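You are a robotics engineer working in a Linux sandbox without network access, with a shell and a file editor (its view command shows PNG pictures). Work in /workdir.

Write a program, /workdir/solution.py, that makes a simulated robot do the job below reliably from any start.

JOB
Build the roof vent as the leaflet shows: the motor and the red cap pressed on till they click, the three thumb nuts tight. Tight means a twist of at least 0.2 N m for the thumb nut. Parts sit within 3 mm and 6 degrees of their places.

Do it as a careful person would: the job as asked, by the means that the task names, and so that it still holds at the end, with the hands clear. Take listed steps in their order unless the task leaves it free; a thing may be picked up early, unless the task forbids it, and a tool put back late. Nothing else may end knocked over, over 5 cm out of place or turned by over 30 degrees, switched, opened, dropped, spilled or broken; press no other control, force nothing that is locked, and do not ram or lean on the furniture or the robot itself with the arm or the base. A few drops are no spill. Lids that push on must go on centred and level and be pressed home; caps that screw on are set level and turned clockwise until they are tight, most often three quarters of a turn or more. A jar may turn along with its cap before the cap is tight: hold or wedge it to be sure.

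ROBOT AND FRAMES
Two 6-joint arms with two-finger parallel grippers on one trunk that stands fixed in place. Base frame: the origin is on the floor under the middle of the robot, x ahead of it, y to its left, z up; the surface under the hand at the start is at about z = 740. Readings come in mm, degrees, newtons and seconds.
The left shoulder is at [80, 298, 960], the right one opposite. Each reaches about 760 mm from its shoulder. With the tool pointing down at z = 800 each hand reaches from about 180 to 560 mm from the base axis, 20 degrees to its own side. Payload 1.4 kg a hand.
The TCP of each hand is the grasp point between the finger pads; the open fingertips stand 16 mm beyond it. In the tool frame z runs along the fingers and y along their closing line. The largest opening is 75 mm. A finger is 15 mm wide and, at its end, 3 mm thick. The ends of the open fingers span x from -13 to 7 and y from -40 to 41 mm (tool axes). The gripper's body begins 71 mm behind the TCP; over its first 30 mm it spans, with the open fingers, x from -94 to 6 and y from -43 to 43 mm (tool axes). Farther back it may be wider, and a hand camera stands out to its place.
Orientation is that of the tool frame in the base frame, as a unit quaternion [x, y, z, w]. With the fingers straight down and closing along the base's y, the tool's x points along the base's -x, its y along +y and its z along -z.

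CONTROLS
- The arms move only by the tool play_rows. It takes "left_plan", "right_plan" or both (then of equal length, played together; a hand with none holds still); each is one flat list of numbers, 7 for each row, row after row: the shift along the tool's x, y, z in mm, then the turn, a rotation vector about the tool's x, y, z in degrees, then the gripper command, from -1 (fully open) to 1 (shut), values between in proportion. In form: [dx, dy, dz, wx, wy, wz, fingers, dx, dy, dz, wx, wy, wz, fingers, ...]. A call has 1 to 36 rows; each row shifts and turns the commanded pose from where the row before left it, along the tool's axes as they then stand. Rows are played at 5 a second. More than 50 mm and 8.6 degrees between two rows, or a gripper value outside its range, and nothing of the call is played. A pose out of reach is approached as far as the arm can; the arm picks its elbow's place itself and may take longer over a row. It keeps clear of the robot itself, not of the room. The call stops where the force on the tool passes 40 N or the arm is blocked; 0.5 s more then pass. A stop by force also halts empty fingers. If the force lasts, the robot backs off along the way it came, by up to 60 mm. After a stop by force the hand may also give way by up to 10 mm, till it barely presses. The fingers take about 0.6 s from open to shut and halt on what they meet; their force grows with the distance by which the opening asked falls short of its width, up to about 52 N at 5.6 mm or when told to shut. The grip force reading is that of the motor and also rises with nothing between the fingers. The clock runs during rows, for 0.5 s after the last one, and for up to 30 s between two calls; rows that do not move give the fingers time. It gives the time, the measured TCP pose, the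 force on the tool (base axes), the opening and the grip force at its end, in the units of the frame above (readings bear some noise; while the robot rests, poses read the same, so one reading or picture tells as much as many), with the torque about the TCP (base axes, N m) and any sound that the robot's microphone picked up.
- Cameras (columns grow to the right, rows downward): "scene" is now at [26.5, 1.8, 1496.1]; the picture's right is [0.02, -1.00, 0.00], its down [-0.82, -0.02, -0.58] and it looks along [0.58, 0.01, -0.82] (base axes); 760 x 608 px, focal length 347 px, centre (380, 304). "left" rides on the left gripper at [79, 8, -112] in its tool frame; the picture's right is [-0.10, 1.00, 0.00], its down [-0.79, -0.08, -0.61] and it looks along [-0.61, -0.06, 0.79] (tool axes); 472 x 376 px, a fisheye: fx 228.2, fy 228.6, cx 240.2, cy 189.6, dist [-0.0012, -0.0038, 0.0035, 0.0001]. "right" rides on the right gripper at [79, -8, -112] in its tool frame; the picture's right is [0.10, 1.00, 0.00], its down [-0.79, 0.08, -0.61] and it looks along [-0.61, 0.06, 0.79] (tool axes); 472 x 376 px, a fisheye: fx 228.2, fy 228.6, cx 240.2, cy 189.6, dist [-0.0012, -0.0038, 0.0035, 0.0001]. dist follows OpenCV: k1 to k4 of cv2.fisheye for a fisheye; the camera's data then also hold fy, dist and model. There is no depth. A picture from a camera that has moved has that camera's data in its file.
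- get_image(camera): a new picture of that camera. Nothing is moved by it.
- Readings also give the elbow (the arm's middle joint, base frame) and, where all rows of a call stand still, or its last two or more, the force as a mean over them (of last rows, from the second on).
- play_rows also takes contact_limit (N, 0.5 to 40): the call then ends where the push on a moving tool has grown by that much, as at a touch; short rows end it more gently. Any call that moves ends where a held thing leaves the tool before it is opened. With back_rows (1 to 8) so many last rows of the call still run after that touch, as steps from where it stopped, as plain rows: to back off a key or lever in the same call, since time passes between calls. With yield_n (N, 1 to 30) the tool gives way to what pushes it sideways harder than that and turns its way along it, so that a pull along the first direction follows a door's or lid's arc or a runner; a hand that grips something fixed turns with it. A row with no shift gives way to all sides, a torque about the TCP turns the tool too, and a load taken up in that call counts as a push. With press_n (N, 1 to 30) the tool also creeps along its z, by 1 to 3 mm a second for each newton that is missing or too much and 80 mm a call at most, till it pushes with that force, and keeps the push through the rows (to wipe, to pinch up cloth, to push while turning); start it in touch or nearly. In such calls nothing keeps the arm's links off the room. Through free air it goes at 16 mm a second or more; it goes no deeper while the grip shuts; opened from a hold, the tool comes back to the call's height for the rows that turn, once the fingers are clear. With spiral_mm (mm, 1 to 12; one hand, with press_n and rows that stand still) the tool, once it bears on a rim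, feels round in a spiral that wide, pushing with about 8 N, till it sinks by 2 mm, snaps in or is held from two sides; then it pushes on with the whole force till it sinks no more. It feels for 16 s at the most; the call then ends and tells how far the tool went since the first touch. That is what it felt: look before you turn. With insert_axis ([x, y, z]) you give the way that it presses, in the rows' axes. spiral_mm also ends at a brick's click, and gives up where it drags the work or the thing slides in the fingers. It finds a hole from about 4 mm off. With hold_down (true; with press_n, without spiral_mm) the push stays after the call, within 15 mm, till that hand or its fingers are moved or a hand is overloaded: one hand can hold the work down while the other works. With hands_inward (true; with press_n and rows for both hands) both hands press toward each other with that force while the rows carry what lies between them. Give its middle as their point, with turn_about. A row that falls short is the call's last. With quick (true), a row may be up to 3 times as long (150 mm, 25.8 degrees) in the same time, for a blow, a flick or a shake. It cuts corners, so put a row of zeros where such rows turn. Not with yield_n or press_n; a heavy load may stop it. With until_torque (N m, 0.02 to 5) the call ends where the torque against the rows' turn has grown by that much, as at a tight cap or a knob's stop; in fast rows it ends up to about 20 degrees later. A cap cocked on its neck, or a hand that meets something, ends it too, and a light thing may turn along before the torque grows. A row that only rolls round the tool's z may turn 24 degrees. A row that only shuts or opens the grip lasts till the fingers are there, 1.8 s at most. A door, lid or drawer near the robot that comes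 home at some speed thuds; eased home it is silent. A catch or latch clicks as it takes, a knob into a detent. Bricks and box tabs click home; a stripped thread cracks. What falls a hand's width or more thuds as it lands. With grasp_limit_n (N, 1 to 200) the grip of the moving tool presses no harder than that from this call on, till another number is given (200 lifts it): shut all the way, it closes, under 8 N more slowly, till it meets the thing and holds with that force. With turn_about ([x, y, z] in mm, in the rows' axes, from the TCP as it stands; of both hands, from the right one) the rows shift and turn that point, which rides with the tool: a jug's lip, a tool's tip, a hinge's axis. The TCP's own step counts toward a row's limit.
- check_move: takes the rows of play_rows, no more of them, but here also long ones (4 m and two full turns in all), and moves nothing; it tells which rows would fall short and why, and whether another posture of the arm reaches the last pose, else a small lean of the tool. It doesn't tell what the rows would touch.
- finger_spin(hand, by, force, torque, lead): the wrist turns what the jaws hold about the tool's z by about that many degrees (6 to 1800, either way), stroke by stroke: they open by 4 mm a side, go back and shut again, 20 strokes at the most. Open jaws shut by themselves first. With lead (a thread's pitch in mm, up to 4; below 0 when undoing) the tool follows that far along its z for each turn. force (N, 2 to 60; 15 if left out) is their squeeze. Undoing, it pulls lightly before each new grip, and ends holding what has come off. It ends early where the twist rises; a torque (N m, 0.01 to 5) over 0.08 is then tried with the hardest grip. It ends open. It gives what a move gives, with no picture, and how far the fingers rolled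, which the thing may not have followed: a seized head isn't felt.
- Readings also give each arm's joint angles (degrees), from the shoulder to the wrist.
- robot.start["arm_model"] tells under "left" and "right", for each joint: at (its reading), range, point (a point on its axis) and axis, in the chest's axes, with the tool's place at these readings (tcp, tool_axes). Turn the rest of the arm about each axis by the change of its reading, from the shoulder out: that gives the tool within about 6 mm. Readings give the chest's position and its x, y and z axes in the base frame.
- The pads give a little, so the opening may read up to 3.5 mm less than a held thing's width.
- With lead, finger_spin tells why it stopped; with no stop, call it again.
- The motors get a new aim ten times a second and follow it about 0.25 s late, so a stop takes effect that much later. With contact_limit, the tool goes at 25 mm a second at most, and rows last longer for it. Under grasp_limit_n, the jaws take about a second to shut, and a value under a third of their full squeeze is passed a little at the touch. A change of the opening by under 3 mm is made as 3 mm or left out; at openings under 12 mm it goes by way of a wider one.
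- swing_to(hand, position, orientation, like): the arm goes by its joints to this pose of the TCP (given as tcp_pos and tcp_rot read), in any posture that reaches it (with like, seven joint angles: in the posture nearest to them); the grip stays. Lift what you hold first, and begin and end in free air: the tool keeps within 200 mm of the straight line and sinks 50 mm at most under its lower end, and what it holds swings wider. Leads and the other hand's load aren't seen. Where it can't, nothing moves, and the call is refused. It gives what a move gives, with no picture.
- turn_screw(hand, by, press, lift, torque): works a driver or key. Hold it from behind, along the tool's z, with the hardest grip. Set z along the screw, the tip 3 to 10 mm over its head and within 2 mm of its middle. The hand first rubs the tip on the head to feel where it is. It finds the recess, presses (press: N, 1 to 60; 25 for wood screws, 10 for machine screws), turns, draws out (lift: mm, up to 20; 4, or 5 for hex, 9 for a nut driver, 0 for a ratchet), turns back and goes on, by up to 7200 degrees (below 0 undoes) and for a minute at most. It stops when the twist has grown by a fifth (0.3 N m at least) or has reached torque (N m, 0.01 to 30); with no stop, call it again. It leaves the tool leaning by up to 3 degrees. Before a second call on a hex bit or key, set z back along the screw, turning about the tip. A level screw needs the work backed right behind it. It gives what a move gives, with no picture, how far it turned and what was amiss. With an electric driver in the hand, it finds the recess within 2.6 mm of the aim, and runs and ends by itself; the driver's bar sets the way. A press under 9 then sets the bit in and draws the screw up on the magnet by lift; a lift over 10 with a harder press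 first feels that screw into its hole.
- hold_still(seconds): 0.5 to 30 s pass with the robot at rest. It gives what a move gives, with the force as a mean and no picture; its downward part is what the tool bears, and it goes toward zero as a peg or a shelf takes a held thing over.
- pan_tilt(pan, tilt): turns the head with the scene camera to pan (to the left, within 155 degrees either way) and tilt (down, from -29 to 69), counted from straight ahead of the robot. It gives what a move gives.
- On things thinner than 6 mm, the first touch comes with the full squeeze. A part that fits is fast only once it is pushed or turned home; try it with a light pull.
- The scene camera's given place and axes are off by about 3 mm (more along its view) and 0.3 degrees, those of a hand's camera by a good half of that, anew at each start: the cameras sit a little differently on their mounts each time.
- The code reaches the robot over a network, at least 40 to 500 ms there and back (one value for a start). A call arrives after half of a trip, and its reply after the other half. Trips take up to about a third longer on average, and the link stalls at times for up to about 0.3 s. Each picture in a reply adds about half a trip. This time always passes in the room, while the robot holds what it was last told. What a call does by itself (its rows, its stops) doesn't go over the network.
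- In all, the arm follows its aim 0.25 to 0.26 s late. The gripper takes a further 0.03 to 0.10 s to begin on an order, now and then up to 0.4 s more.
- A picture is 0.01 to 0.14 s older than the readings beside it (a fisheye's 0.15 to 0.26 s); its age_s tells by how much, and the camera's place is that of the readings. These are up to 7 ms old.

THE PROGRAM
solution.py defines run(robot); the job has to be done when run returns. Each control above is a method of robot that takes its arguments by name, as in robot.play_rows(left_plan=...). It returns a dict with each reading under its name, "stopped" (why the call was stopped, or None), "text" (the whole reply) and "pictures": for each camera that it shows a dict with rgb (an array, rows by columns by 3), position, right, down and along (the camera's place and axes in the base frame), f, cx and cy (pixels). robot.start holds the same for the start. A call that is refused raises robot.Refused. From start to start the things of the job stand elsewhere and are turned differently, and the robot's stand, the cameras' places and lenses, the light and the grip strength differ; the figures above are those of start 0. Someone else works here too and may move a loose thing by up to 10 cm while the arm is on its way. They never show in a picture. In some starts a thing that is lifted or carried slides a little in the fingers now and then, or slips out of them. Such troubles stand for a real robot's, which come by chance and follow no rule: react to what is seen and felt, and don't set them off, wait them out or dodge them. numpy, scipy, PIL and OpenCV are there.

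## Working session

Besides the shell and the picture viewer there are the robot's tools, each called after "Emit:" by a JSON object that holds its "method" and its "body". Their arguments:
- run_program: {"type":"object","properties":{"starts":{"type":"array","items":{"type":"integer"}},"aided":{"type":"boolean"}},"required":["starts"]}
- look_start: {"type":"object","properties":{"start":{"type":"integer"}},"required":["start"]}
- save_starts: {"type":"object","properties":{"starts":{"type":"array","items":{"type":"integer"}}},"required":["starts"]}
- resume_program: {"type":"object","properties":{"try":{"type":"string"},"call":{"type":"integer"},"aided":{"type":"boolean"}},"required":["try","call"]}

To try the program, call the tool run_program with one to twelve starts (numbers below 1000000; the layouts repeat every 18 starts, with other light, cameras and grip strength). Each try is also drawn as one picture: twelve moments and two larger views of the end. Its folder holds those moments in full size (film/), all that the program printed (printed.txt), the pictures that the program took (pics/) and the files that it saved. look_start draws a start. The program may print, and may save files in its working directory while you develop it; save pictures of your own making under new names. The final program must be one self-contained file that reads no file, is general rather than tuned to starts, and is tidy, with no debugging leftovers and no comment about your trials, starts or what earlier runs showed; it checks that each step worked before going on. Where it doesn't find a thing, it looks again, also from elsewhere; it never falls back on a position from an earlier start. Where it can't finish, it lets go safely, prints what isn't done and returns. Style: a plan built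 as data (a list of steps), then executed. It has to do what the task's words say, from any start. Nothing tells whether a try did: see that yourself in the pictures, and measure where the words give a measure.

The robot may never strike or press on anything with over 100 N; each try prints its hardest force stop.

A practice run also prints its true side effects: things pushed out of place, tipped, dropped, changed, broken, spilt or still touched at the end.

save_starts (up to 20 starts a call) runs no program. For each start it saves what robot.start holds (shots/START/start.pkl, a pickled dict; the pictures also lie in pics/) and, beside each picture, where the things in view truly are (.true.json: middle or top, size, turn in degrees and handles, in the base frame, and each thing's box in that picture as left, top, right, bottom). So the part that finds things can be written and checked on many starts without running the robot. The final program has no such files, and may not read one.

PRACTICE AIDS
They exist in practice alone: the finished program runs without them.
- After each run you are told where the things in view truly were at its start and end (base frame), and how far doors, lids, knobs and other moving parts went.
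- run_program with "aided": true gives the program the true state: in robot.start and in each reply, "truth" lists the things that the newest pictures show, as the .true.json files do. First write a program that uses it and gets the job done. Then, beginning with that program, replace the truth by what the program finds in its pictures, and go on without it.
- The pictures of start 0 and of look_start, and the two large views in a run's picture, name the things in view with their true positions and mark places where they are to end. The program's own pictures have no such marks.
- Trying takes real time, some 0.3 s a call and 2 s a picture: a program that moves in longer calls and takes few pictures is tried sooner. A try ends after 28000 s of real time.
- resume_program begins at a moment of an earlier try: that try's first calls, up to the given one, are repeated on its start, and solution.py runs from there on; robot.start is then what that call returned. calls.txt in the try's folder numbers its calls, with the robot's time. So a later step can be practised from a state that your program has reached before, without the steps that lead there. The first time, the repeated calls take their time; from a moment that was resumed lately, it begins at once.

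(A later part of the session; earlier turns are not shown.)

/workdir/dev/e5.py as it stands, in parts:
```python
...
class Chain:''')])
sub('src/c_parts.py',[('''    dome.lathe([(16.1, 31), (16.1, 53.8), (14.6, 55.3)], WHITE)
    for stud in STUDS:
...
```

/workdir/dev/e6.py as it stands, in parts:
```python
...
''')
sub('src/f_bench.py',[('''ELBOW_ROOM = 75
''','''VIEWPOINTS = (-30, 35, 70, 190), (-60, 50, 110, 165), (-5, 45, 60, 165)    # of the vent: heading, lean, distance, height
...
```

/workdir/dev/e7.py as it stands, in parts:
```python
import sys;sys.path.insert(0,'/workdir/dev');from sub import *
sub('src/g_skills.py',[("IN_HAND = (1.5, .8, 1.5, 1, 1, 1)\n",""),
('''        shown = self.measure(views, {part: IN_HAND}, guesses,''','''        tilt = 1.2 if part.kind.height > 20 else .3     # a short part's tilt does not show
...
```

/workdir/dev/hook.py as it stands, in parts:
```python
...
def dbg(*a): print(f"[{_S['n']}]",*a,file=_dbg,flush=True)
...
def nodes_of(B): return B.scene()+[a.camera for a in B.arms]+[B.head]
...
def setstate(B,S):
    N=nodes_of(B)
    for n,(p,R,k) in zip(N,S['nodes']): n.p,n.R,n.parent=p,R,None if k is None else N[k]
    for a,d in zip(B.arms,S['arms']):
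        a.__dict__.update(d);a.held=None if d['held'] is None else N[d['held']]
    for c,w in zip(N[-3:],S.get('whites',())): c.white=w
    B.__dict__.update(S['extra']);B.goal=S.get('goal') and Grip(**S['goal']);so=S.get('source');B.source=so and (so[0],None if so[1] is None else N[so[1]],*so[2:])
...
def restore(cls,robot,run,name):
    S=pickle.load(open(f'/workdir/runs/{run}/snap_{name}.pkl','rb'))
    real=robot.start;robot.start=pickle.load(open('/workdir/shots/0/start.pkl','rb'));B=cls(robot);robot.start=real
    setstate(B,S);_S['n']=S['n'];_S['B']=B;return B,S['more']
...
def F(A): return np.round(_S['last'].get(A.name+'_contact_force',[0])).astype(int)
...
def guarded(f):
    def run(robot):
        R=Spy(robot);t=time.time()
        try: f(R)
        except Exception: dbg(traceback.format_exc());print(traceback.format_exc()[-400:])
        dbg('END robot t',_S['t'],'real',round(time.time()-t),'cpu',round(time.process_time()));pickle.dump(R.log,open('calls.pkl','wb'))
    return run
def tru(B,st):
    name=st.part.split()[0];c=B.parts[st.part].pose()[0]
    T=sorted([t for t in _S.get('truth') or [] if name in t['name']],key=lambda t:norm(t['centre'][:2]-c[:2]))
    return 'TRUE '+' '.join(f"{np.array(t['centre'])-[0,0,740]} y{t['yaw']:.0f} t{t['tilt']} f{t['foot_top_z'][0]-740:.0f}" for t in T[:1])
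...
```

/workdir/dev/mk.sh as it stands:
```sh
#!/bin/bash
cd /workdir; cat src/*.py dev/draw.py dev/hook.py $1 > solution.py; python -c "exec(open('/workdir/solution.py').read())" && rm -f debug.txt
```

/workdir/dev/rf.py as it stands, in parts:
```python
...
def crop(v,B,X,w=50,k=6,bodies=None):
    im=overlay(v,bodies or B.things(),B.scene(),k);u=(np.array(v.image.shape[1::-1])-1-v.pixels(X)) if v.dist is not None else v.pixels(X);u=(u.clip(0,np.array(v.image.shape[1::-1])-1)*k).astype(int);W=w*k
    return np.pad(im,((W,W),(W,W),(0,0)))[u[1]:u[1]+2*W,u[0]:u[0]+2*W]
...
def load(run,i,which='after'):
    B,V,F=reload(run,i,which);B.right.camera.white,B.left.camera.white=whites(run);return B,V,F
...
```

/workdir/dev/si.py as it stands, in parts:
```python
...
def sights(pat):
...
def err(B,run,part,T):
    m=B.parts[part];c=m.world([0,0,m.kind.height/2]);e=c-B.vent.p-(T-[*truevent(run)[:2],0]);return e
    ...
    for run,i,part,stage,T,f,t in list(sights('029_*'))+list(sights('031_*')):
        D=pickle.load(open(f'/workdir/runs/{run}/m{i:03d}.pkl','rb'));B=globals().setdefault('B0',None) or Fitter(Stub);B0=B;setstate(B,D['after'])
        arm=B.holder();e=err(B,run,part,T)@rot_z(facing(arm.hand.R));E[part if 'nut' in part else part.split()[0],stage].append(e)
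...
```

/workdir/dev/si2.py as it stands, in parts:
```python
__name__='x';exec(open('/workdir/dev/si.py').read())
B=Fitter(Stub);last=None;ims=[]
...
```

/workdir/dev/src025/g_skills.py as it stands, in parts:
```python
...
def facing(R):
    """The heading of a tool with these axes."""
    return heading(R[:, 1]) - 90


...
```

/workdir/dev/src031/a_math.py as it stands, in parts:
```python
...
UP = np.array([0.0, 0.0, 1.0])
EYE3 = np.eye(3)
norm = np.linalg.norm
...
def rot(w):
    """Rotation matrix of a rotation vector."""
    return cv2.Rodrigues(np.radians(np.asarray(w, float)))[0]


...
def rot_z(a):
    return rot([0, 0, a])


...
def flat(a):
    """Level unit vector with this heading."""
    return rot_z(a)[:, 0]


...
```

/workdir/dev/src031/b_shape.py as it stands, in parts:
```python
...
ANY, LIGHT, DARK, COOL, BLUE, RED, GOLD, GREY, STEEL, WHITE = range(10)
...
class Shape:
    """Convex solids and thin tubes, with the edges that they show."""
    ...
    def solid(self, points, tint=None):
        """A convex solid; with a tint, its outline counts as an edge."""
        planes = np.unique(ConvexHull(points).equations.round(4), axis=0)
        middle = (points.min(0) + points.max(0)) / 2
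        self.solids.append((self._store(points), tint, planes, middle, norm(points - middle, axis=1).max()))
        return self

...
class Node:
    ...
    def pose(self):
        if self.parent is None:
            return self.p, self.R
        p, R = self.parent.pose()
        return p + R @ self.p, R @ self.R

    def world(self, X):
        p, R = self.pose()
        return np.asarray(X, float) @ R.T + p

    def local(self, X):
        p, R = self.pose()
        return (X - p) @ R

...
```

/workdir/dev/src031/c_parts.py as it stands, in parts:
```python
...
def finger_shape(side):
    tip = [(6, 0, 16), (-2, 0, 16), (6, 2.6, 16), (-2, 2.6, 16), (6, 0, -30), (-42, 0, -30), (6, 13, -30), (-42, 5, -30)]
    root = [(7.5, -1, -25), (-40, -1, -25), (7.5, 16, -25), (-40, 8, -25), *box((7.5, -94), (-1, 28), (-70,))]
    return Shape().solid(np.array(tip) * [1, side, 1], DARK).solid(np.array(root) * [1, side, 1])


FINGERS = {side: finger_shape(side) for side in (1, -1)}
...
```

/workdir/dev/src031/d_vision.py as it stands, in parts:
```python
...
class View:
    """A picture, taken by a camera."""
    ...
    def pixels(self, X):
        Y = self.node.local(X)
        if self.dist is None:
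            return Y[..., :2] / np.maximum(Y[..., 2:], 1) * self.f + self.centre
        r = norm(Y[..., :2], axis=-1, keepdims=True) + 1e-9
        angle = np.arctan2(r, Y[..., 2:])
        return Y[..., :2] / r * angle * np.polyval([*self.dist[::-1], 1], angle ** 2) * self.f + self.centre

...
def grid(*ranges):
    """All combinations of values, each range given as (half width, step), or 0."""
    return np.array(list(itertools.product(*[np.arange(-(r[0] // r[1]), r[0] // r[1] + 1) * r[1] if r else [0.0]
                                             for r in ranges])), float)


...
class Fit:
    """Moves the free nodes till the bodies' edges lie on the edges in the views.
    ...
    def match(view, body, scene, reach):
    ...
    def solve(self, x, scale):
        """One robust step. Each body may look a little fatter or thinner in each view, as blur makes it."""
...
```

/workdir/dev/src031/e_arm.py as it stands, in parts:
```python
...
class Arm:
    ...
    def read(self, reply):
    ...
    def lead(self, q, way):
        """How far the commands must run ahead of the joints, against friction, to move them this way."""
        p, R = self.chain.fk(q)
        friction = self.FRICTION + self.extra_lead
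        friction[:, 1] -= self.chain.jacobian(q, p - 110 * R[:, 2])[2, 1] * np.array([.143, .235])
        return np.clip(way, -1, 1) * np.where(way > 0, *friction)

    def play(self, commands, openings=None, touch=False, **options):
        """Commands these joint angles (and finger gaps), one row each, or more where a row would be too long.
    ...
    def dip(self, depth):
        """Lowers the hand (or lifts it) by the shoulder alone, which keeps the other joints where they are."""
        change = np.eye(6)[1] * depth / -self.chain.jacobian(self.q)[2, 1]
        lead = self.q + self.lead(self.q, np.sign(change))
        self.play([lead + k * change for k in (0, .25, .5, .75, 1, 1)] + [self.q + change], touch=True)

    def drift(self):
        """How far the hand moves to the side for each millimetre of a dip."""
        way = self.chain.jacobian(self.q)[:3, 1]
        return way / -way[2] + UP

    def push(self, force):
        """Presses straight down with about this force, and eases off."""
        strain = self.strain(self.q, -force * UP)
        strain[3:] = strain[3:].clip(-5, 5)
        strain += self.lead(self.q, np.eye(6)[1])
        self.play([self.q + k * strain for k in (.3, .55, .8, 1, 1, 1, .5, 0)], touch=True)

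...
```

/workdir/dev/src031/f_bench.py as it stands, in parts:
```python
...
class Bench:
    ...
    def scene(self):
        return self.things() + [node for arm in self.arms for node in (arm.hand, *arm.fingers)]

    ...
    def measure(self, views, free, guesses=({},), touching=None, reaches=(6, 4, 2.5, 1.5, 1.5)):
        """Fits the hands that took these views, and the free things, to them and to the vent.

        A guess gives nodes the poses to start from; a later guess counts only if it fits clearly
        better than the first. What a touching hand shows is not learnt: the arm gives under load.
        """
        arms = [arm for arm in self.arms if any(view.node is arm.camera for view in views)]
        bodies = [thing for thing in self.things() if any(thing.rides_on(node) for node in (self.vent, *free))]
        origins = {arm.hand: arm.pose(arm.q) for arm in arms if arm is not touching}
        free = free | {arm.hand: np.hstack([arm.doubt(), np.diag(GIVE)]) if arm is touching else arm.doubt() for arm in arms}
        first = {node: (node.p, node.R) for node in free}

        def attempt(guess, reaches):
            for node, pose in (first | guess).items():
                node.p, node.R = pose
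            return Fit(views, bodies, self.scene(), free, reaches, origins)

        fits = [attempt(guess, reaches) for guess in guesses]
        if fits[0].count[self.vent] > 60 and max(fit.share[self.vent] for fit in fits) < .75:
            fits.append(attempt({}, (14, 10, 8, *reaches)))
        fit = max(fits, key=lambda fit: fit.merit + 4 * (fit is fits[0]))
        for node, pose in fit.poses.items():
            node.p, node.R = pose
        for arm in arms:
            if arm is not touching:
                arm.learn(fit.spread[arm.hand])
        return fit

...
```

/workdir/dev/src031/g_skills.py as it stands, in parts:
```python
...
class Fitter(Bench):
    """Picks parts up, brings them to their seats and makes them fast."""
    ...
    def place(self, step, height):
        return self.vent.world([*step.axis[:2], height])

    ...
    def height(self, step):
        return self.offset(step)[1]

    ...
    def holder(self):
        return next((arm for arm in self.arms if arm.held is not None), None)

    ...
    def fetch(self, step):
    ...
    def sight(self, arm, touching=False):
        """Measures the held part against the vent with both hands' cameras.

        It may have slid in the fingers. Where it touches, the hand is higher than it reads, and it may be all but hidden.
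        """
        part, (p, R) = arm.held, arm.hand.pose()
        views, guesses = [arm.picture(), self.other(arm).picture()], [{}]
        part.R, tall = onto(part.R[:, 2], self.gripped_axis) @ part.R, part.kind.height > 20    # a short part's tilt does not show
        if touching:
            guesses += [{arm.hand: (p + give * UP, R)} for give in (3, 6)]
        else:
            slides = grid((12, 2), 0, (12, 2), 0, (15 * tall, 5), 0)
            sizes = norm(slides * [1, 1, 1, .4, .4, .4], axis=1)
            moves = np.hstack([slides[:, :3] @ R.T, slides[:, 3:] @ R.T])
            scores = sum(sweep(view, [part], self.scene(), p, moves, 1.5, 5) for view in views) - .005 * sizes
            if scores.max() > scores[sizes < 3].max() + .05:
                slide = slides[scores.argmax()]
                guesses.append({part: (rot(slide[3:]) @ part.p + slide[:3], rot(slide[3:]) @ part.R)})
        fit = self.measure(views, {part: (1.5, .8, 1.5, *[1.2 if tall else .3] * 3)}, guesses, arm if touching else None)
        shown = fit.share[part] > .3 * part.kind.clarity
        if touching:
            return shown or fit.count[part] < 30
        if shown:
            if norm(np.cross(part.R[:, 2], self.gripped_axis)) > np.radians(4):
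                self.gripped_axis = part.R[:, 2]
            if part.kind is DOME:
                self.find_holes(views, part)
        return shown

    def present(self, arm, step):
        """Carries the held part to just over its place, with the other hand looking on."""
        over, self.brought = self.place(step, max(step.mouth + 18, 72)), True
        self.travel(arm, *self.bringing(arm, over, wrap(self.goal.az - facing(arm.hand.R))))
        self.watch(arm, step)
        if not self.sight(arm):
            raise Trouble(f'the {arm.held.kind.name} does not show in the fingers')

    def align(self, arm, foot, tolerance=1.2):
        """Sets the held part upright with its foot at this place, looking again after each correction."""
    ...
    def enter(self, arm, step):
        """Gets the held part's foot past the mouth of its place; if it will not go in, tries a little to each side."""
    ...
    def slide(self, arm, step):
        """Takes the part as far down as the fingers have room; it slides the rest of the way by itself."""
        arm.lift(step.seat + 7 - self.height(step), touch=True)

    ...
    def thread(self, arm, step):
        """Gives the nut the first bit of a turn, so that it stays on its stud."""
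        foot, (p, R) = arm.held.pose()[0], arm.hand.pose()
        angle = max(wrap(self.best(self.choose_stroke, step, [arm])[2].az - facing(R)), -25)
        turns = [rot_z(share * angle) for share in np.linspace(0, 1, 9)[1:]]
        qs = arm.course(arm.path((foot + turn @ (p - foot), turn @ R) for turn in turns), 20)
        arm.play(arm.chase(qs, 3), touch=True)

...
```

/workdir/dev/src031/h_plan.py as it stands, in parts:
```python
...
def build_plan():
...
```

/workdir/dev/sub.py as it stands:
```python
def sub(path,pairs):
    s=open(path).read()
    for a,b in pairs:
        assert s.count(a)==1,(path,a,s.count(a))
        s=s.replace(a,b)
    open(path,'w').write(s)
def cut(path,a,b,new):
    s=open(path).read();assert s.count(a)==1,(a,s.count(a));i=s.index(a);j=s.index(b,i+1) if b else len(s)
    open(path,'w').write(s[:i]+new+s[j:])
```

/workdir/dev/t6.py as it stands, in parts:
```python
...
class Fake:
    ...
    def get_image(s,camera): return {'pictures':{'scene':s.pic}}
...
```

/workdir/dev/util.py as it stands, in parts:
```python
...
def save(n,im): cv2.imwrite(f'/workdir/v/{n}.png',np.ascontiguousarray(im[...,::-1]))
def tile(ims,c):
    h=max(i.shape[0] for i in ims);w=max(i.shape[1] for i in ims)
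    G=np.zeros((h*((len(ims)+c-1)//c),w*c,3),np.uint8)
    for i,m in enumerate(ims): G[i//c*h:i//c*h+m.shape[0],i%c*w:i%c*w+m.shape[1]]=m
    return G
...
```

View /workdir/v/a.png

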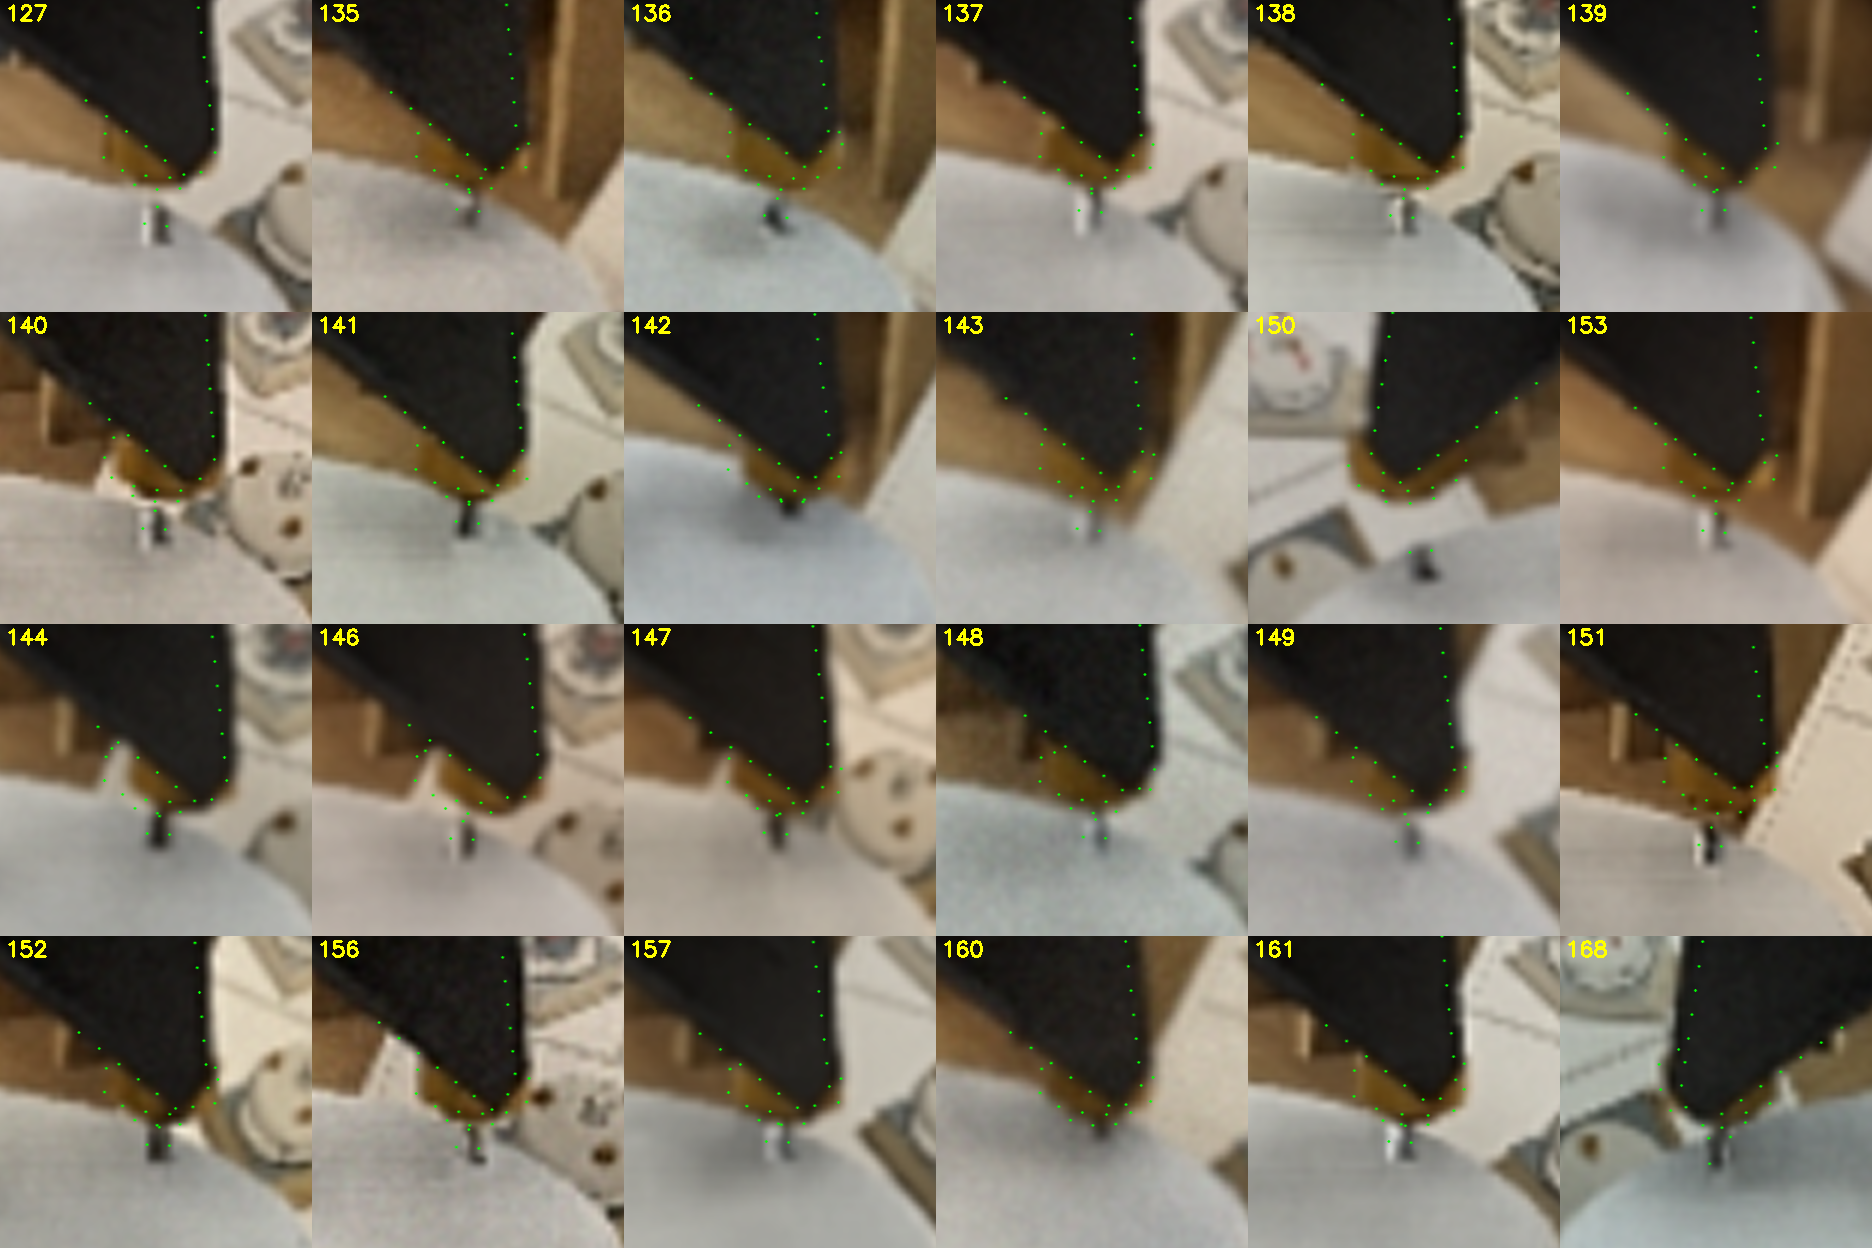

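```bash
cd /workdir && cat > dev/si3.py <<'E'
__name__='x';exec(open('/workdir/dev/si.py').read())
ims=[];rows=[];B=Fitter(Stub)
for n,(run,i,part,stage,T,f,t) in enumerate(list(sights('029_*'))+list(sights('031_*'))):
    if stage!='align' or part in('nut 0','dome','screen'): continue
    D=pickle.load(open(f'/workdir/runs/{run}/m{i:03d}.pkl','rb'));setstate(B,D['after']);N=nodes_of(B);k,im,ff,c,d=D['views'][1]
    v=View(dict(rgb=im,f=1,cx=0,cy=0),N[k]);v.f,v.centre,v.dist=ff,c,d;arm=B.holder()
    if len(ims)<8 and n%23==0: ims.append(cv2.putText(np.ascontiguousarray(crop(v,B,arm.hand.world([-8,0,-5]),46,5,[B.parts[part],*arm.fingers])),run[9:]+part,(5,20),0,.7,(255,255,0),2))
    fg=min(arm.fingers,key=lambda f:norm(f.pose()[0]-v.node.pose()[0]))
    m=Fit.match(v,fg,B.scene(),3.5)
    if m:
        _,_,X,uv,nr,s,sm=m;miss=((uv-v.pixels(fg.world(X)))*nr).sum(1)*norm(v.node.local(fg.world(X)),axis=1)/v.f[0]
        rows+=[(*x,ms,a,b) for x,ms,ss,(a,b) in zip(X,miss,s,sm[:,:2]) if ss>.6]
rows=np.array(rows)
for a,b in sorted({(int(r[4]),int(r[5])) for r in rows}):
    r=rows[(rows[:,4]==a)&(rows[:,5]==b)]
    if len(r)>40:
        V=FINGERS[1].vertices;zs=np.linspace(-30,16,7);print(V[a],V[b],len(r),[f'{np.median(q[:,3]):.1f}±{1.48*np.median(abs(q[:,3]-np.median(q[:,3]))):.1f}' if len(q:=r[(r[:,2]>=z0)&(r[:,2]<=z1+.01)])>8 else '-' for z0,z1 in zip(zs,zs[1:])])
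save('a',tile(ims,4))
E
python dev/si3.py
```

```text
[ 6.  0. 16.] [-2.  0. 16.] 70 ['-', '-', '-', '-', '-', '3.3±1.9']
[-2.  0. 16.] [-42.   0. -30.] 1120 ['0.2±1.8', '0.5±1.8', '1.1±1.9', '3.0±1.8', '3.3±1.3', '2.4±1.3']
[ 6.   2.6 16. ] [-2.   2.6 16. ] 320 ['-', '-', '-', '-', '-', '0.7±0.9']
[-2.   2.6 16. ] [-42.   5. -30.] 1084 ['4.4±0.7', '4.3±0.8', '3.8±0.6', '3.5±0.6', '3.1±0.6', '2.5±0.7']
[  6.   0. -30.] [ 6.  0. 16.] 236 ['-', '2.2±1.0', '2.2±1.1', '1.2±2.1', '0.1±0.3', '0.3±0.5']
[  6.  13. -30.] [ 6.   2.6 16. ] 1796 ['0.5±0.4', '0.2±0.4', '-0.1±0.4', '0.2±0.5', '0.4±0.5', '0.5±0.6']
```

View /workdir/v/a.png

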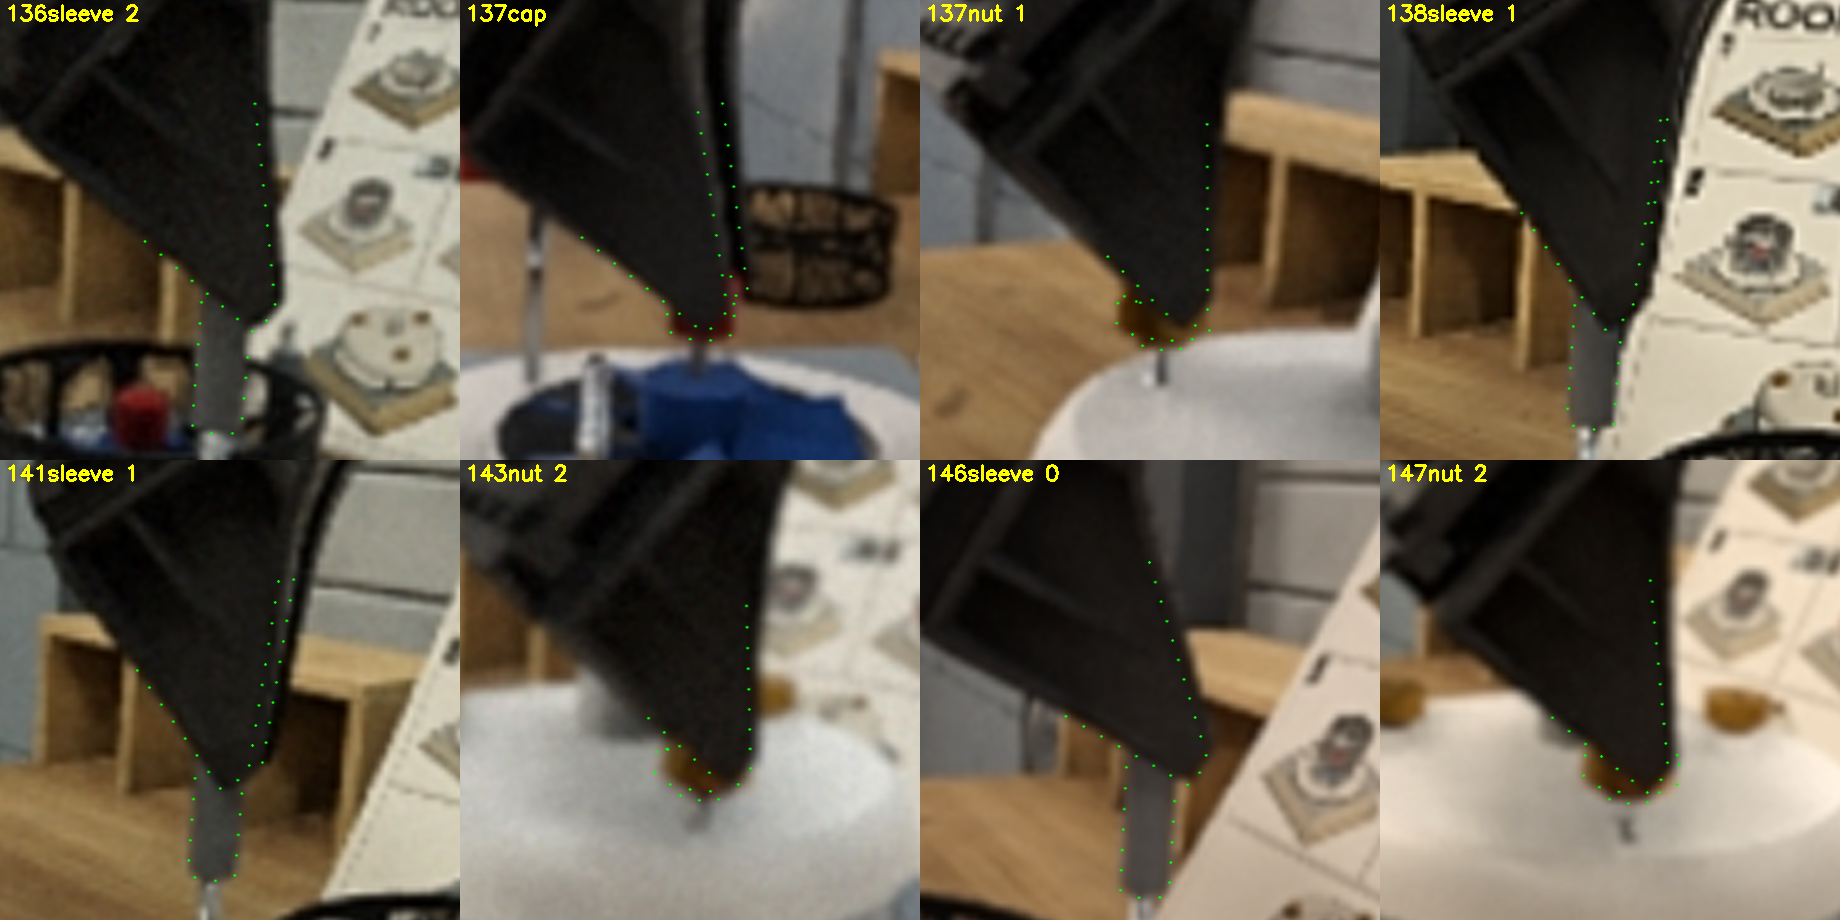

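```bash
cd /workdir && cat > dev/si4.py <<'E'
__name__='x';exec(open('/workdir/dev/si.py').read())
B=Fitter(Stub);data=[]
def mk(D,j):
    N=nodes_of(B);k,im,ff,c,d=D['views'][j];v=View(dict(rgb=im,f=1,cx=0,cy=0),N[k]);v.f,v.centre,v.dist=ff,c,d;v.image=v.image.astype(np.float32);return v
C=[c for c in list(sights('029_*'))+list(sights('031_*')) if c[3]=='align' and c[2] not in('nut 0','dome','screen')][::2]
own=[(r.split('/')[-1],i) for r in sorted(glob.glob('/workdir/runs/031_*')) for i in (1,4)]
tip=np.array([(6,0,16),(-5,0,16),(6,2.6,16),(-5,2.6,16),(6,0,-30),(-48,0,-30),(6,13,-30),(-48,5,-30)],float)
for it in range(3):
    for s,sh in FINGERS.items():
        new=Shape().solid(tip*[1,s,1],DARK).solid(sh.vertices[8:]);sh.__dict__.update(new.__dict__)
    A=[];r=[];tag=[]
    for run,i,*rest in C+own:
        D=pickle.load(open(f'/workdir/runs/{run}/m{i:03d}.pkl','rb'));setstate(B,D['after']);v=mk(D,1 if rest else 0);arm=B.holder() if rest else next(a for a in B.arms if a.camera is v.node)
        for fg,s in zip(arm.fingers,FINGERS):
            m=Fit.match(v,fg,B.scene(),2 if rest else 4)
            if not m: continue
            _,_,X,uv,nr,w,sm=m;P=v.pixels(fg.world(X));J=np.stack([((v.pixels(fg.world(X+.1*e))-P)*nr).sum(1)*10 for e in EYE3],1)*[1,s,1];miss=((uv-P)*nr).sum(1);sc=norm(J,axis=1)
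            for j,ms,k,ww,(a,b,t) in zip(J,miss,sc,w,sm[:,:3]):
                if ww>.7: row=np.zeros((8,3));row[int(a)]+=(1-t)*j/k;row[int(b)]+=t*j/k;A.append(row.ravel());r.append(ms/k);tag.append((bool(rest),min(int(a),int(b)),max(int(a),int(b))))
    A=np.array(A);r=np.array(r);W=np.array([t[0] for t in tag]);x=np.zeros(24)
    pri=np.diag(1/np.array([[1,.3,.5]]*4+[[1,1,.01]]*4).ravel()**2)*8
    for _ in range(5):
        w=1/(.5**2+(r-A@x)**2)*np.where(W,1,.3);x=np.linalg.solve(A.T@(A*w[:,None])+pri,A.T@(w*r))
    if it!=1:
      for t in sorted(set(tag)):
        q=r[[u==t for u in tag]]
        if len(q)>40: print(t,len(q),f'{np.median(q):.2f}±{1.48*np.median(abs(q-np.median(q))):.2f}',end='; ')
    tip=tip+x.reshape(8,3);print('\n',tip.round(1).tolist())
E
python dev/si4.py
```

```text
(False, 0, 1) 221 -0.21±0.20; (False, 0, 2) 56 0.17±0.18; (False, 1, 5) 1225 -0.80±0.80; (False, 2, 6) 772 0.01±0.41; (True, 0, 4) 84 0.81±1.18; (True, 1, 5) 318 0.40±1.68; (True, 2, 3) 267 0.58±0.77; (True, 2, 6) 826 0.21±0.56; (True, 3, 7) 1270 0.27±1.03; 
 [[6.1, 0.1, 16.0], [-5.9, 0.2, 16.2], [6.3, 2.4, 16.5], [-5.2, 2.7, 16.3], [7.0, -0.1, -30.0], [-47.4, 2.1, -30.0], [6.4, 12.3, -30.0], [-48.2, 4.9, -30.0]]

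 [[6.1, 0.2, 15.9], [-5.7, 0.2, 16.2], [6.3, 2.3, 17.0], [-5.3, 2.7, 16.2], [7.8, -0.2, -30.0], [-46.6, 1.9, -30.0], [6.3, 12.5, -30.0], [-48.3, 4.8, -30.0]]
(False, 0, 1) 230 -0.06±0.19; (False, 0, 2) 46 -0.32±0.20; (False, 1, 5) 1005 0.03±0.23; (False, 2, 6) 785 -0.01±0.35; (True, 1, 7) 596 -0.08±1.16; (True, 2, 3) 256 0.09±0.79; (True, 2, 4) 363 0.15±0.84; (True, 2, 6) 669 -0.06±0.47; (True, 3, 7) 1007 0.04±1.15; 
 [[5.8, 0.2, 15.8], [-5.6, 0.2, 16.3], [6.3, 2.2, 17.1], [-5.4, 2.7, 16.2], [7.9, -0.6, -30.0], [-46.1, 1.7, -30.0], [6.1, 12.7, -30.0], [-48.2, 5.1, -30.0]]
```

```bash
cd /workdir && cat > dev/si5.py <<'E'
__name__='x';exec(open('/workdir/dev/si.py').read())
import collections
if len(sys.argv)>2: exec(open(sys.argv[2]).read())
B=Fitter(Stub);last=None;E=collections.defaultdict(list);pick=sys.argv[1].split(',');bad=[]
for run,i,part,stage,T,f,t in list(sights('029_*'))+list(sights('031_*')):
    if not any(p in part for p in pick): continue
    D=pickle.load(open(f'/workdir/runs/{run}/m{i:03d}.pkl','rb'));m=B.parts[part];keep=m.p,m.R,B.gripped_axis;setstate(B,D['before']);N=nodes_of(B);arm=B.holder()
    if stage!='first': m.p,m.R,B.gripped_axis=keep
    for k,im,ff,c,d in D['views']:
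        v=View(dict(rgb=im,f=1,cx=0,cy=0),N[k]);v.f,v.centre,v.dist=ff,c,d;next(a for a in B.arms if a.camera is N[k]).picture=lambda v=v:v
    ok=B.sight(arm,stage=='touch');e=err(B,run,part,T)@rot_z(facing(arm.hand.R));E[part if 'nut 0' in part else part.split()[0],stage].append(e)
    if not ok or norm(e[:2])>2.6: bad.append((run[9:],i,part,stage,ok,e.round(1).tolist()))
for k,v in E.items(): v=np.array(v);print(k,len(v),'mean',v.mean(0).round(1),'sd',v.std(0).round(1),'max',abs(v-np.median(v,0)).max(0).round(1))
for b in bad: print(*b)
E
python - <<'E'
exec(open('dev/sub.py').read())
sub('src/c_parts.py',[("tip = [(6, 0, 16), (-2, 0, 16), (6, 2.6, 16), (-2, 2.6, 16), (6, 0, -30), (-42, 0, -30), (6, 13, -30), (-42, 5, -30)]",
"tip = [(6, 0, 16), (-5.5, .1, 16.2), (6.2, 2.5, 16.4), (-5.3, 2.7, 16.2), (6.3, 0, -30), (-47, 1.8, -30), (6.3, 12.7, -30), (-48, 5, -30)]"),
("root = [(7.5, -1, -25), (-40, -1, -25), (7.5, 16, -25), (-40, 8, -25),","root = [(7.5, -1, -25), (-45, -1, -25), (7.5, 16, -25), (-45, 8, -25),")])
sub('src/g_skills.py',[("""            slides = grid((12, 2), 0, (12, 2), 0, (15 * tall, 5), 0)
            sizes = norm(slides * [1, 1, 1, .4, .4, .4], axis=1)
            moves = np.hstack([slides[:, :3] @ R.T, slides[:, 3:] @ R.T])
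""","""            moves = grid(0, 0, (14, 2), 0, (15 * tall, 5), 0)
            moves[:, 3:], sizes = moves[:, 3:] @ R.T, norm(moves * [1, 1, 1, .4, .4, .4], axis=1)
"""),
("""                slide = slides[scores.argmax()]
                guesses.append({part: (rot(slide[3:]) @ part.p + slide[:3], rot(slide[3:]) @ part.R)})
        fit = self.measure(views, {part: (1.5, .8, 1.5, *[1.2 if tall else .3] * 3)}, guesses, arm if touching else None)
""","""                shift, turn = moves[scores.argmax()].reshape(2, 3) @ R
                guesses.append({part: (rot(turn) @ part.p + shift, rot(turn) @ part.R)})
        give = np.diag([1.5, .8, 1.5, 1.2, 1.2, 1.2] if tall else [AH, .5, 1.5, .3, .3, .3])
        give[:3] = R.T @ rot_z(facing(R)) @ give[:3]
        fit = self.measure(views, {part: give}, guesses, arm if touching else None)
""")])
E
echo "AH=.4" > /tmp/a.py; cat > /tmp/b.py <<'E'
AH=.4
_F=Fit.__init__
def init(s,views,bodies,scene,free,*a):
    hs=[b.parent for b in bodies if b.parent is not None and b.parent.kind is None]
    _F(s,views,bodies+[n for n in scene if n.kind is None and n.parent in hs],scene,free,*a)
Fit.__init__=init
E
(python dev/si5.py nut /tmp/a.py > /tmp/a.txt &  python dev/si5.py nut /tmp/b.py > /tmp/b.txt; wait); cat /tmp/a.txt; echo; cat /tmp/b.txt
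```

```text
('nut 0', 'first') 24 mean [ 0.5  0.2 -0.9] sd [1.2 0.5 0.5] max [3.8 1.5 1.3]
('nut 0', 'align') 43 mean [ 0.5  0.6 -1.2] sd [1.4 0.7 0.6] max [4.1 1.7 1.4]
('nut 0', 'touch') 33 mean [ 1.4  0.2 -1.3] sd [1.4 0.6 0.6] max [4.5 1.8 1.4]
('nut', 'first') 44 mean [ 0.1 -0.1 -0.3] sd [0.7 0.5 0.4] max [1.5 1.2 0.9]
('nut', 'align') 49 mean [ 0.2 -0.2 -0.4] sd [0.7 0.5 0.4] max [1.6 1.3 1. ]
('nut', 'touch') 44 mean [-0.1 -0.2 -0. ] sd [0.7 0.5 0.3] max [1.5 0.9 1.3]
127 67 nut 0 first True [2.7, -0.2, -1.2]
127 69 nut 0 touch True [3.1, -0.0, -1.3]
139 69 nut 0 align False [0.7, 0.7, -1.5]
139 70 nut 0 touch True [3.2, -0.5, -2.3]
139 72 nut 0 touch True [2.7, -0.3, -1.6]
139 75 nut 0 touch True [3.1, -0.4, -1.8]
139 78 nut 0 align False [-0.3, 0.8, -2.6]
139 81 nut 0 align False [-1.1, -0.8, -1.9]
140 69 nut 0 first True [-3.4, 0.6, -0.2]
140 70 nut 0 align True [-3.4, -0.1, -0.6]
142 70 nut 0 align True [-2.9, 0.3, -0.3]
142 72 nut 0 align True [-2.7, 0.2, -0.0]
142 75 nut 0 touch True [-3.0, -0.5, -0.9]
144 81 nut 0 touch True [2.8, 0.8, -1.3]
146 73 nut 0 touch True [2.6, 0.5, -1.8]
157 73 nut 0 touch True [2.9, -0.1, -2.3]
168 73 nut 0 align True [2.8, -0.6, -1.1]

('nut 0', 'first') 24 mean [ 0.5  0.2 -0.9] sd [1.2 0.6 0.4] max [3.6 1.4 1.1]
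('nut 0', 'align') 43 mean [ 0.5  0.6 -1.2] sd [1.3 0.7 0.5] max [4.  1.6 1.5]
('nut 0', 'touch') 33 mean [ 0.7  0.4 -1.1] sd [1.1 0.5 0.5] max [3.7 1.2 1.4]
('nut', 'first') 44 mean [ 0.2 -0.1 -0.4] sd [0.7 0.5 0.4] max [1.4 1.2 0.9]
('nut', 'align') 49 mean [ 0.2 -0.2 -0.4] sd [0.7 0.5 0.4] max [1.7 1.3 1. ]
('nut', 'touch') 44 mean [-0.  -0.2 -0.1] sd [0.7 0.5 0.3] max [1.4 0.9 1.2]
139 69 nut 0 align False [0.7, 0.7, -1.5]
139 78 nut 0 align False [-0.3, 0.8, -2.6]
139 81 nut 0 align False [-1.0, -0.8, -0.6]
140 69 nut 0 first True [-3.2, 0.4, -0.3]
140 70 nut 0 align True [-3.2, -0.2, -0.6]
142 70 nut 0 align True [-2.9, 0.3, -0.3]
142 75 nut 0 touch True [-2.9, -0.4, -0.6]
144 81 nut 0 touch True [2.8, 0.8, -1.3]
168 71 nut 0 first True [2.8, -0.5, -0.9]
168 72 nut 0 align True [2.7, -0.3, -1.2]
168 73 nut 0 align True [2.9, -0.6, -1.2]
```

```bash
cd /workdir && sed -i 's/AH=.4/AH=1.0/' /tmp/a.py /tmp/b.py; (python dev/si5.py nut /tmp/a.py > /tmp/a.txt &  python dev/si5.py nut /tmp/b.py > /tmp/b.txt; wait); cat /tmp/a.txt; echo; cat /tmp/b.txt
```

```text
('nut 0', 'first') 24 mean [ 0.4  0.2 -0.9] sd [1.1 0.5 0.5] max [3.7 1.4 1.2]
('nut 0', 'align') 43 mean [ 0.6  0.6 -1.2] sd [1.1 0.7 0.6] max [3.8 1.9 1.6]
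('nut 0', 'touch') 33 mean [ 1.4  0.2 -1.5] sd [1.2 0.6 0.9] max [3.4 1.8 3.1]
('nut', 'first') 44 mean [ 0.3 -0.1 -0.3] sd [0.6 0.5 0.4] max [1.4 1.2 0.9]
('nut', 'align') 49 mean [ 0.5 -0.2 -0.4] sd [0.6 0.5 0.4] max [1.3 1.3 1.1]
('nut', 'touch') 44 mean [ 0.3 -0.2 -0.1] sd [0.6 0.5 0.3] max [1.4 0.9 1.3]
139 69 nut 0 align False [0.9, 0.8, -1.5]
139 70 nut 0 touch True [3.3, -0.4, -2.3]
139 72 nut 0 touch True [2.9, -0.3, -2.0]
139 75 nut 0 touch True [3.4, -0.5, -2.6]
139 78 nut 0 align False [0.3, 0.7, -2.8]
139 80 nut 0 touch True [3.2, -0.0, -2.4]
139 81 nut 0 align False [-0.2, -1.3, -1.7]
140 69 nut 0 first True [-3.2, 0.6, -0.2]
140 70 nut 0 align True [-3.0, 0.0, -0.6]
146 73 nut 0 touch True [2.5, 0.7, -4.4]
157 73 nut 0 touch True [3.1, -0.1, -2.6]

('nut 0', 'first') 24 mean [ 0.5  0.2 -0.9] sd [1.  0.6 0.4] max [3.2 1.4 1.1]
('nut 0', 'align') 43 mean [ 0.6  0.6 -1.2] sd [1.1 0.7 0.6] max [3.4 1.6 1.7]
('nut 0', 'touch') 33 mean [ 0.9  0.5 -1.2] sd [0.8 0.5 0.5] max [2.2 1.3 1.3]
('nut', 'first') 44 mean [ 0.3 -0.2 -0.4] sd [0.6 0.5 0.4] max [1.5 1.1 0.9]
('nut', 'align') 49 mean [ 0.5 -0.2 -0.4] sd [0.6 0.5 0.4] max [1.3 1.3 1.1]
('nut', 'touch') 44 mean [ 0.4 -0.3 -0.2] sd [0.6 0.5 0.3] max [1.5 0.9 1.2]
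139 69 nut 0 align False [0.8, 0.7, -1.5]
139 81 nut 0 align False [0.4, -0.7, -2.0]
140 69 nut 0 first True [-2.7, 0.4, -0.3]
```

```bash
cd /workdir && python - <<'E'
exec(open('dev/sub.py').read())
sub('src/g_skills.py',[("""        give = np.diag([1.5, .8, 1.5, 1.2, 1.2, 1.2] if tall else [AH, .5, 1.5, .3, .3, .3])
""","""        give = np.diag([1.5, .8, 1.5, 1.2, 1.2, 1.2] if tall else [1, .5, 1.5, .3, .3, .3])
""")])
sub('src/f_bench.py',[("""        origins = {arm.hand: arm.pose(arm.q) for arm in arms if arm is not touching}
""","""        bodies += [finger for arm in arms if arm.held is not None for finger in arm.fingers]
        origins = {arm.hand: arm.pose(arm.q) for arm in arms if arm is not touching}
""")])
E
(python dev/si5.py motor,wheel,cap,dome > /tmp/a.txt &  python dev/si5.py screen,sleeve > /tmp/b.txt; wait); cat /tmp/a.txt /tmp/b.txt; grep "SNAP nut" runs/031_start14[79]/debug.txt; cat dev/probe2.py | head -30
```

```text
('motor', 'first') 24 mean [-0.1  0.3  1.1] sd [0.5 0.4 1.2] max [1.7 0.8 5.7]
('motor', 'align') 36 mean [-0.3  0.1  1.1] sd [0.9 0.4 1.9] max [3.  0.8 7.9]
('motor', 'touch') 25 mean [-0.5  0.1  1. ] sd [1.  0.4 1.8] max [2.2 1.6 8.3]
('wheel', 'first') 24 mean [ 0.6 -0.5 -0.3] sd [0.5 0.4 0.4] max [1.  0.9 0.7]
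('wheel', 'align') 29 mean [ 0.7 -0.5 -0.3] sd [0.4 0.4 0.4] max [1.1 0.9 1. ]
('wheel', 'touch') 24 mean [ 0.6 -0.6 -0.3] sd [0.4 0.4 0.3] max [0.9 1.4 0.6]
('cap', 'first') 24 mean [ 1.1 -0.  -0.6] sd [0.9 0.3 0.3] max [2.8 0.6 0.6]
('cap', 'align') 37 mean [ 0.9 -0.1 -0.7] sd [0.8 0.3 0.3] max [2.  0.6 0.6]
('cap', 'touch') 33 mean [ 0.9  0.1 -0.5] sd [0.7 0.4 0.3] max [2.  1.  0.8]
('dome', 'first') 24 mean [ 0.2 -0.3 -0.8] sd [0.4 0.5 0.4] max [0.9 1.8 0.7]
('dome', 'align') 27 mean [ 0.2 -0.4 -1. ] sd [0.4 0.7 0.4] max [0.8 1.6 1. ]
('dome', 'touch') 24 mean [ 0.4 -0.2 -1.1] sd [0.3 0.4 0.4] max [0.8 1.2 1.1]
139 12 motor touch True [-2.7, 0.2, 1.7]
141 25 cap first True [2.9, -0.4, -0.7]
156 25 cap first True [3.6, -0.3, -1.2]
156 26 cap align True [2.9, -0.5, -1.1]
156 27 cap touch True [2.7, -0.1, -1.1]
156 28 cap align True [2.6, -0.1, -1.1]
('screen', 'first') 24 mean [ 0.3  0.3 -0.6] sd [0.4 0.5 0.4] max [0.7 1.  1.1]
('screen', 'align') 35 mean [ 0.5  0.1 -0.3] sd [0.5 0.5 0.7] max [1.1 1.2 2.8]
('screen', 'touch') 24 mean [ 0.6  0.3 -0.4] sd [0.5 0.6 0.8] max [1.  1.4 2.8]
('sleeve', 'first') 71 mean [ 0.3 -0.1 -1.1] sd [0.7 0.6 0.5] max [2.1 1.7 1.3]
('sleeve', 'align') 89 mean [ 0.4 -0.1 -1. ] sd [0.6 0.5 0.5] max [1.6 1.3 1.4]
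('sleeve', 'touch') 71 mean [ 0.6 -0.  -0.9] sd [0.6 0.6 0.4] max [1.8 1.4 1. ]
146 43 sleeve 0 touch True [2.4, -1.2, -1.5]
runs/031_start147/debug.txt:[237] SNAP nut0 t 441.9
runs/031_start147/debug.txt:[471] SNAP nut1 t 903.8
runs/031_start147/debug.txt:[597] SNAP nut2 t 1272.6
runs/031_start149/debug.txt:[287] SNAP nut0 t 527.1
runs/031_start149/debug.txt:[486] SNAP nut1 t 976.2
runs/031_start149/debug.txt:[605] SNAP nut2 t 1312.0
def run(robot):
    import pickle
    B=Fitter(robot);A=B.left;rng=np.random.default_rng(0);out=[]
    B.park(B.right)
    p0,R0=A.aim
    while len(out)<400:
        p=np.array([rng.uniform(230,450),rng.uniform(40,400),rng.choice([770,800,900])]);az=rng.uniform(-70,60);lean=rng.uniform(25,64)
        R=leaning(az,lean);q=A.chain.ik(p,R)
        if A.chain.room(q)<3: continue
        try: r=robot.check_move(left_plan=[*(p-p0)@R0,*rotvec(R0.T@R),-1])
        except robot.Refused as e: print('refused',e);continue
        out.append((p,az,lean,q,r['text']))
    pickle.dump(out,open('probe.pkl','wb'))
```

```bash
cd /workdir && python - <<'E'
exec(open('dev/sub.py').read())
sub('src/g_skills.py',[("""        give = np.diag([1.5, .8, 1.5, 1.2, 1.2, 1.2] if tall else [1, .5, 1.5, .3, .3, .3])
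        give[:3] = R.T @ rot_z(facing(R)) @ give[:3]
        fit = self.measure(views, {part: give}, guesses, arm if touching else None)
""","""        fit = self.measure(views, {part: (1.4, .7, 1.4, *[1.2 if tall else .3] * 3)}, guesses, arm if touching else None)
"""),
("""            moves = grid(0, 0, (14, 2), 0, (15 * tall, 5), 0)
            moves[:, 3:], sizes = moves[:, 3:] @ R.T, norm(moves * [1, 1, 1, .4, .4, .4], axis=1)
""","""            slides = grid((10 * tall, 2), 0, (14, 2), 0, (15 * tall, 5), 0)
            sizes = norm(slides * [1, 1, 1, .4, .4, .4], axis=1)
            moves = np.hstack([slides[:, :3] @ rot_z(facing(R)).T, slides[:, 3:] @ R.T])
"""),
("    # a short part's tilt does not show","    # a short part shows little but its height")])
E
(python dev/si5.py motor,wheel,cap,nut > /tmp/a.txt &  python dev/si5.py screen,sleeve,dome > /tmp/b.txt; wait); cat /tmp/a.txt /tmp/b.txt
cat > dev/probe3.py <<'E'
def run(robot):
    B,_=restore(Fitter,robot,'031_start149','nut0');st=build_plan()[8];_S['step']=st
    def pull(A,tag,*forces):
        for f in forces:
            z=A.hand.p.copy();q=A.q
            strain=A.strain(q,f*UP)+A.lead(q,-np.eye(6)[1])
            A.play([q+k*strain for k in (.3,.6,1,1,1)],touch=True)
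            d=A.hand.p-z;fo=F(A);robot.get_image(camera=A.name)
            dbg('PULL',tag,f,'rise',d.round(1),'F',fo,'strain',strain.round(1),tru(B,st))
            if d[2]>5: return True
    A=B.fetch(st);B.present(A,st)
    B.align(A,B.place(st,st.mouth+3)-3*A.drift()+4.5*flat(facing(A.hand.R)));A.dip(B.height(st)-st.mouth+3);A.push(3);B.sight(A,touching=True)
    pull(A,'off',3,6)
    B.enter(A,st)
    if pull(A,'unturned',3,6): B.enter(A,st)
    B.thread(A,st);pull(A,'turned',3,6,9)
    B.sight(A,touching=True)
run=guarded(run)
E
dev/mk.sh dev/probe3.py
```

```text
Still running in the background as job /tmp/bash_jobs.1000/3f61a3bd56c9 (pid 11188).
```

Emit:
{"method": "resume_program", "body": {"try": "031_start149", "call": 287, "aided": true}}

```text
start 149: the program ran to its end; ended at 640 s after 78 calls; force stops 0; side effects: vent nut2 is still touched; picture: runs/032_start149/film.png
truly, at the start (base frame, mm): fan wheel middle [701.0, 193.0, 752.0], turned -115.0 degrees; fly screen middle [713.0, 383.0, 764.0], turned -51.0 degrees; vent dome middle [513.0, -255.0, 768.0], turned -111.0 degrees; spacer sleeve middle [438.0, 264.0, 777.0], turned -61.0 degrees; spacer sleeve middle [463.0, 221.0, 777.0], turned -61.0 degrees; spacer sleeve middle [487.0, 177.0, 777.0], turned -61.0 degrees; fan motor middle [409.0, 308.0, 786.0], turned -61.0 degrees; shaft cap middle [361.0, 280.0, 761.0], turned -61.0 degrees; thumb nut middle [389.0, 237.0, 759.0], turned -61.0 degrees; thumb nut middle [414.0, 193.0, 759.0], turned -61.0 degrees; thumb nut middle [438.0, 150.0, 759.0], turned -61.0 degrees; parts board middle [426.0, 229.0, 752.0], turned -61.0 degrees
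truly, at the end (base frame, mm): vent dome middle [579.0, 0.0, 854.0], turned -90.0 degrees; spacer sleeve middle [540.0, -67.0, 821.0], turned -101.0 degrees; thumb nut middle [388.0, 237.0, 759.0], turned -61.0 degrees; thumb nut middle [412.0, 194.0, 759.0], turned -61.0 degrees; thumb nut middle [656.0, 0.0, 863.0], turned -87.0 degrees; leaflet middle [903.0, 2.0, 873.0], turned -86.0 degrees; parts board middle [424.0, 229.0, 752.0], turned -61.0 degrees
```

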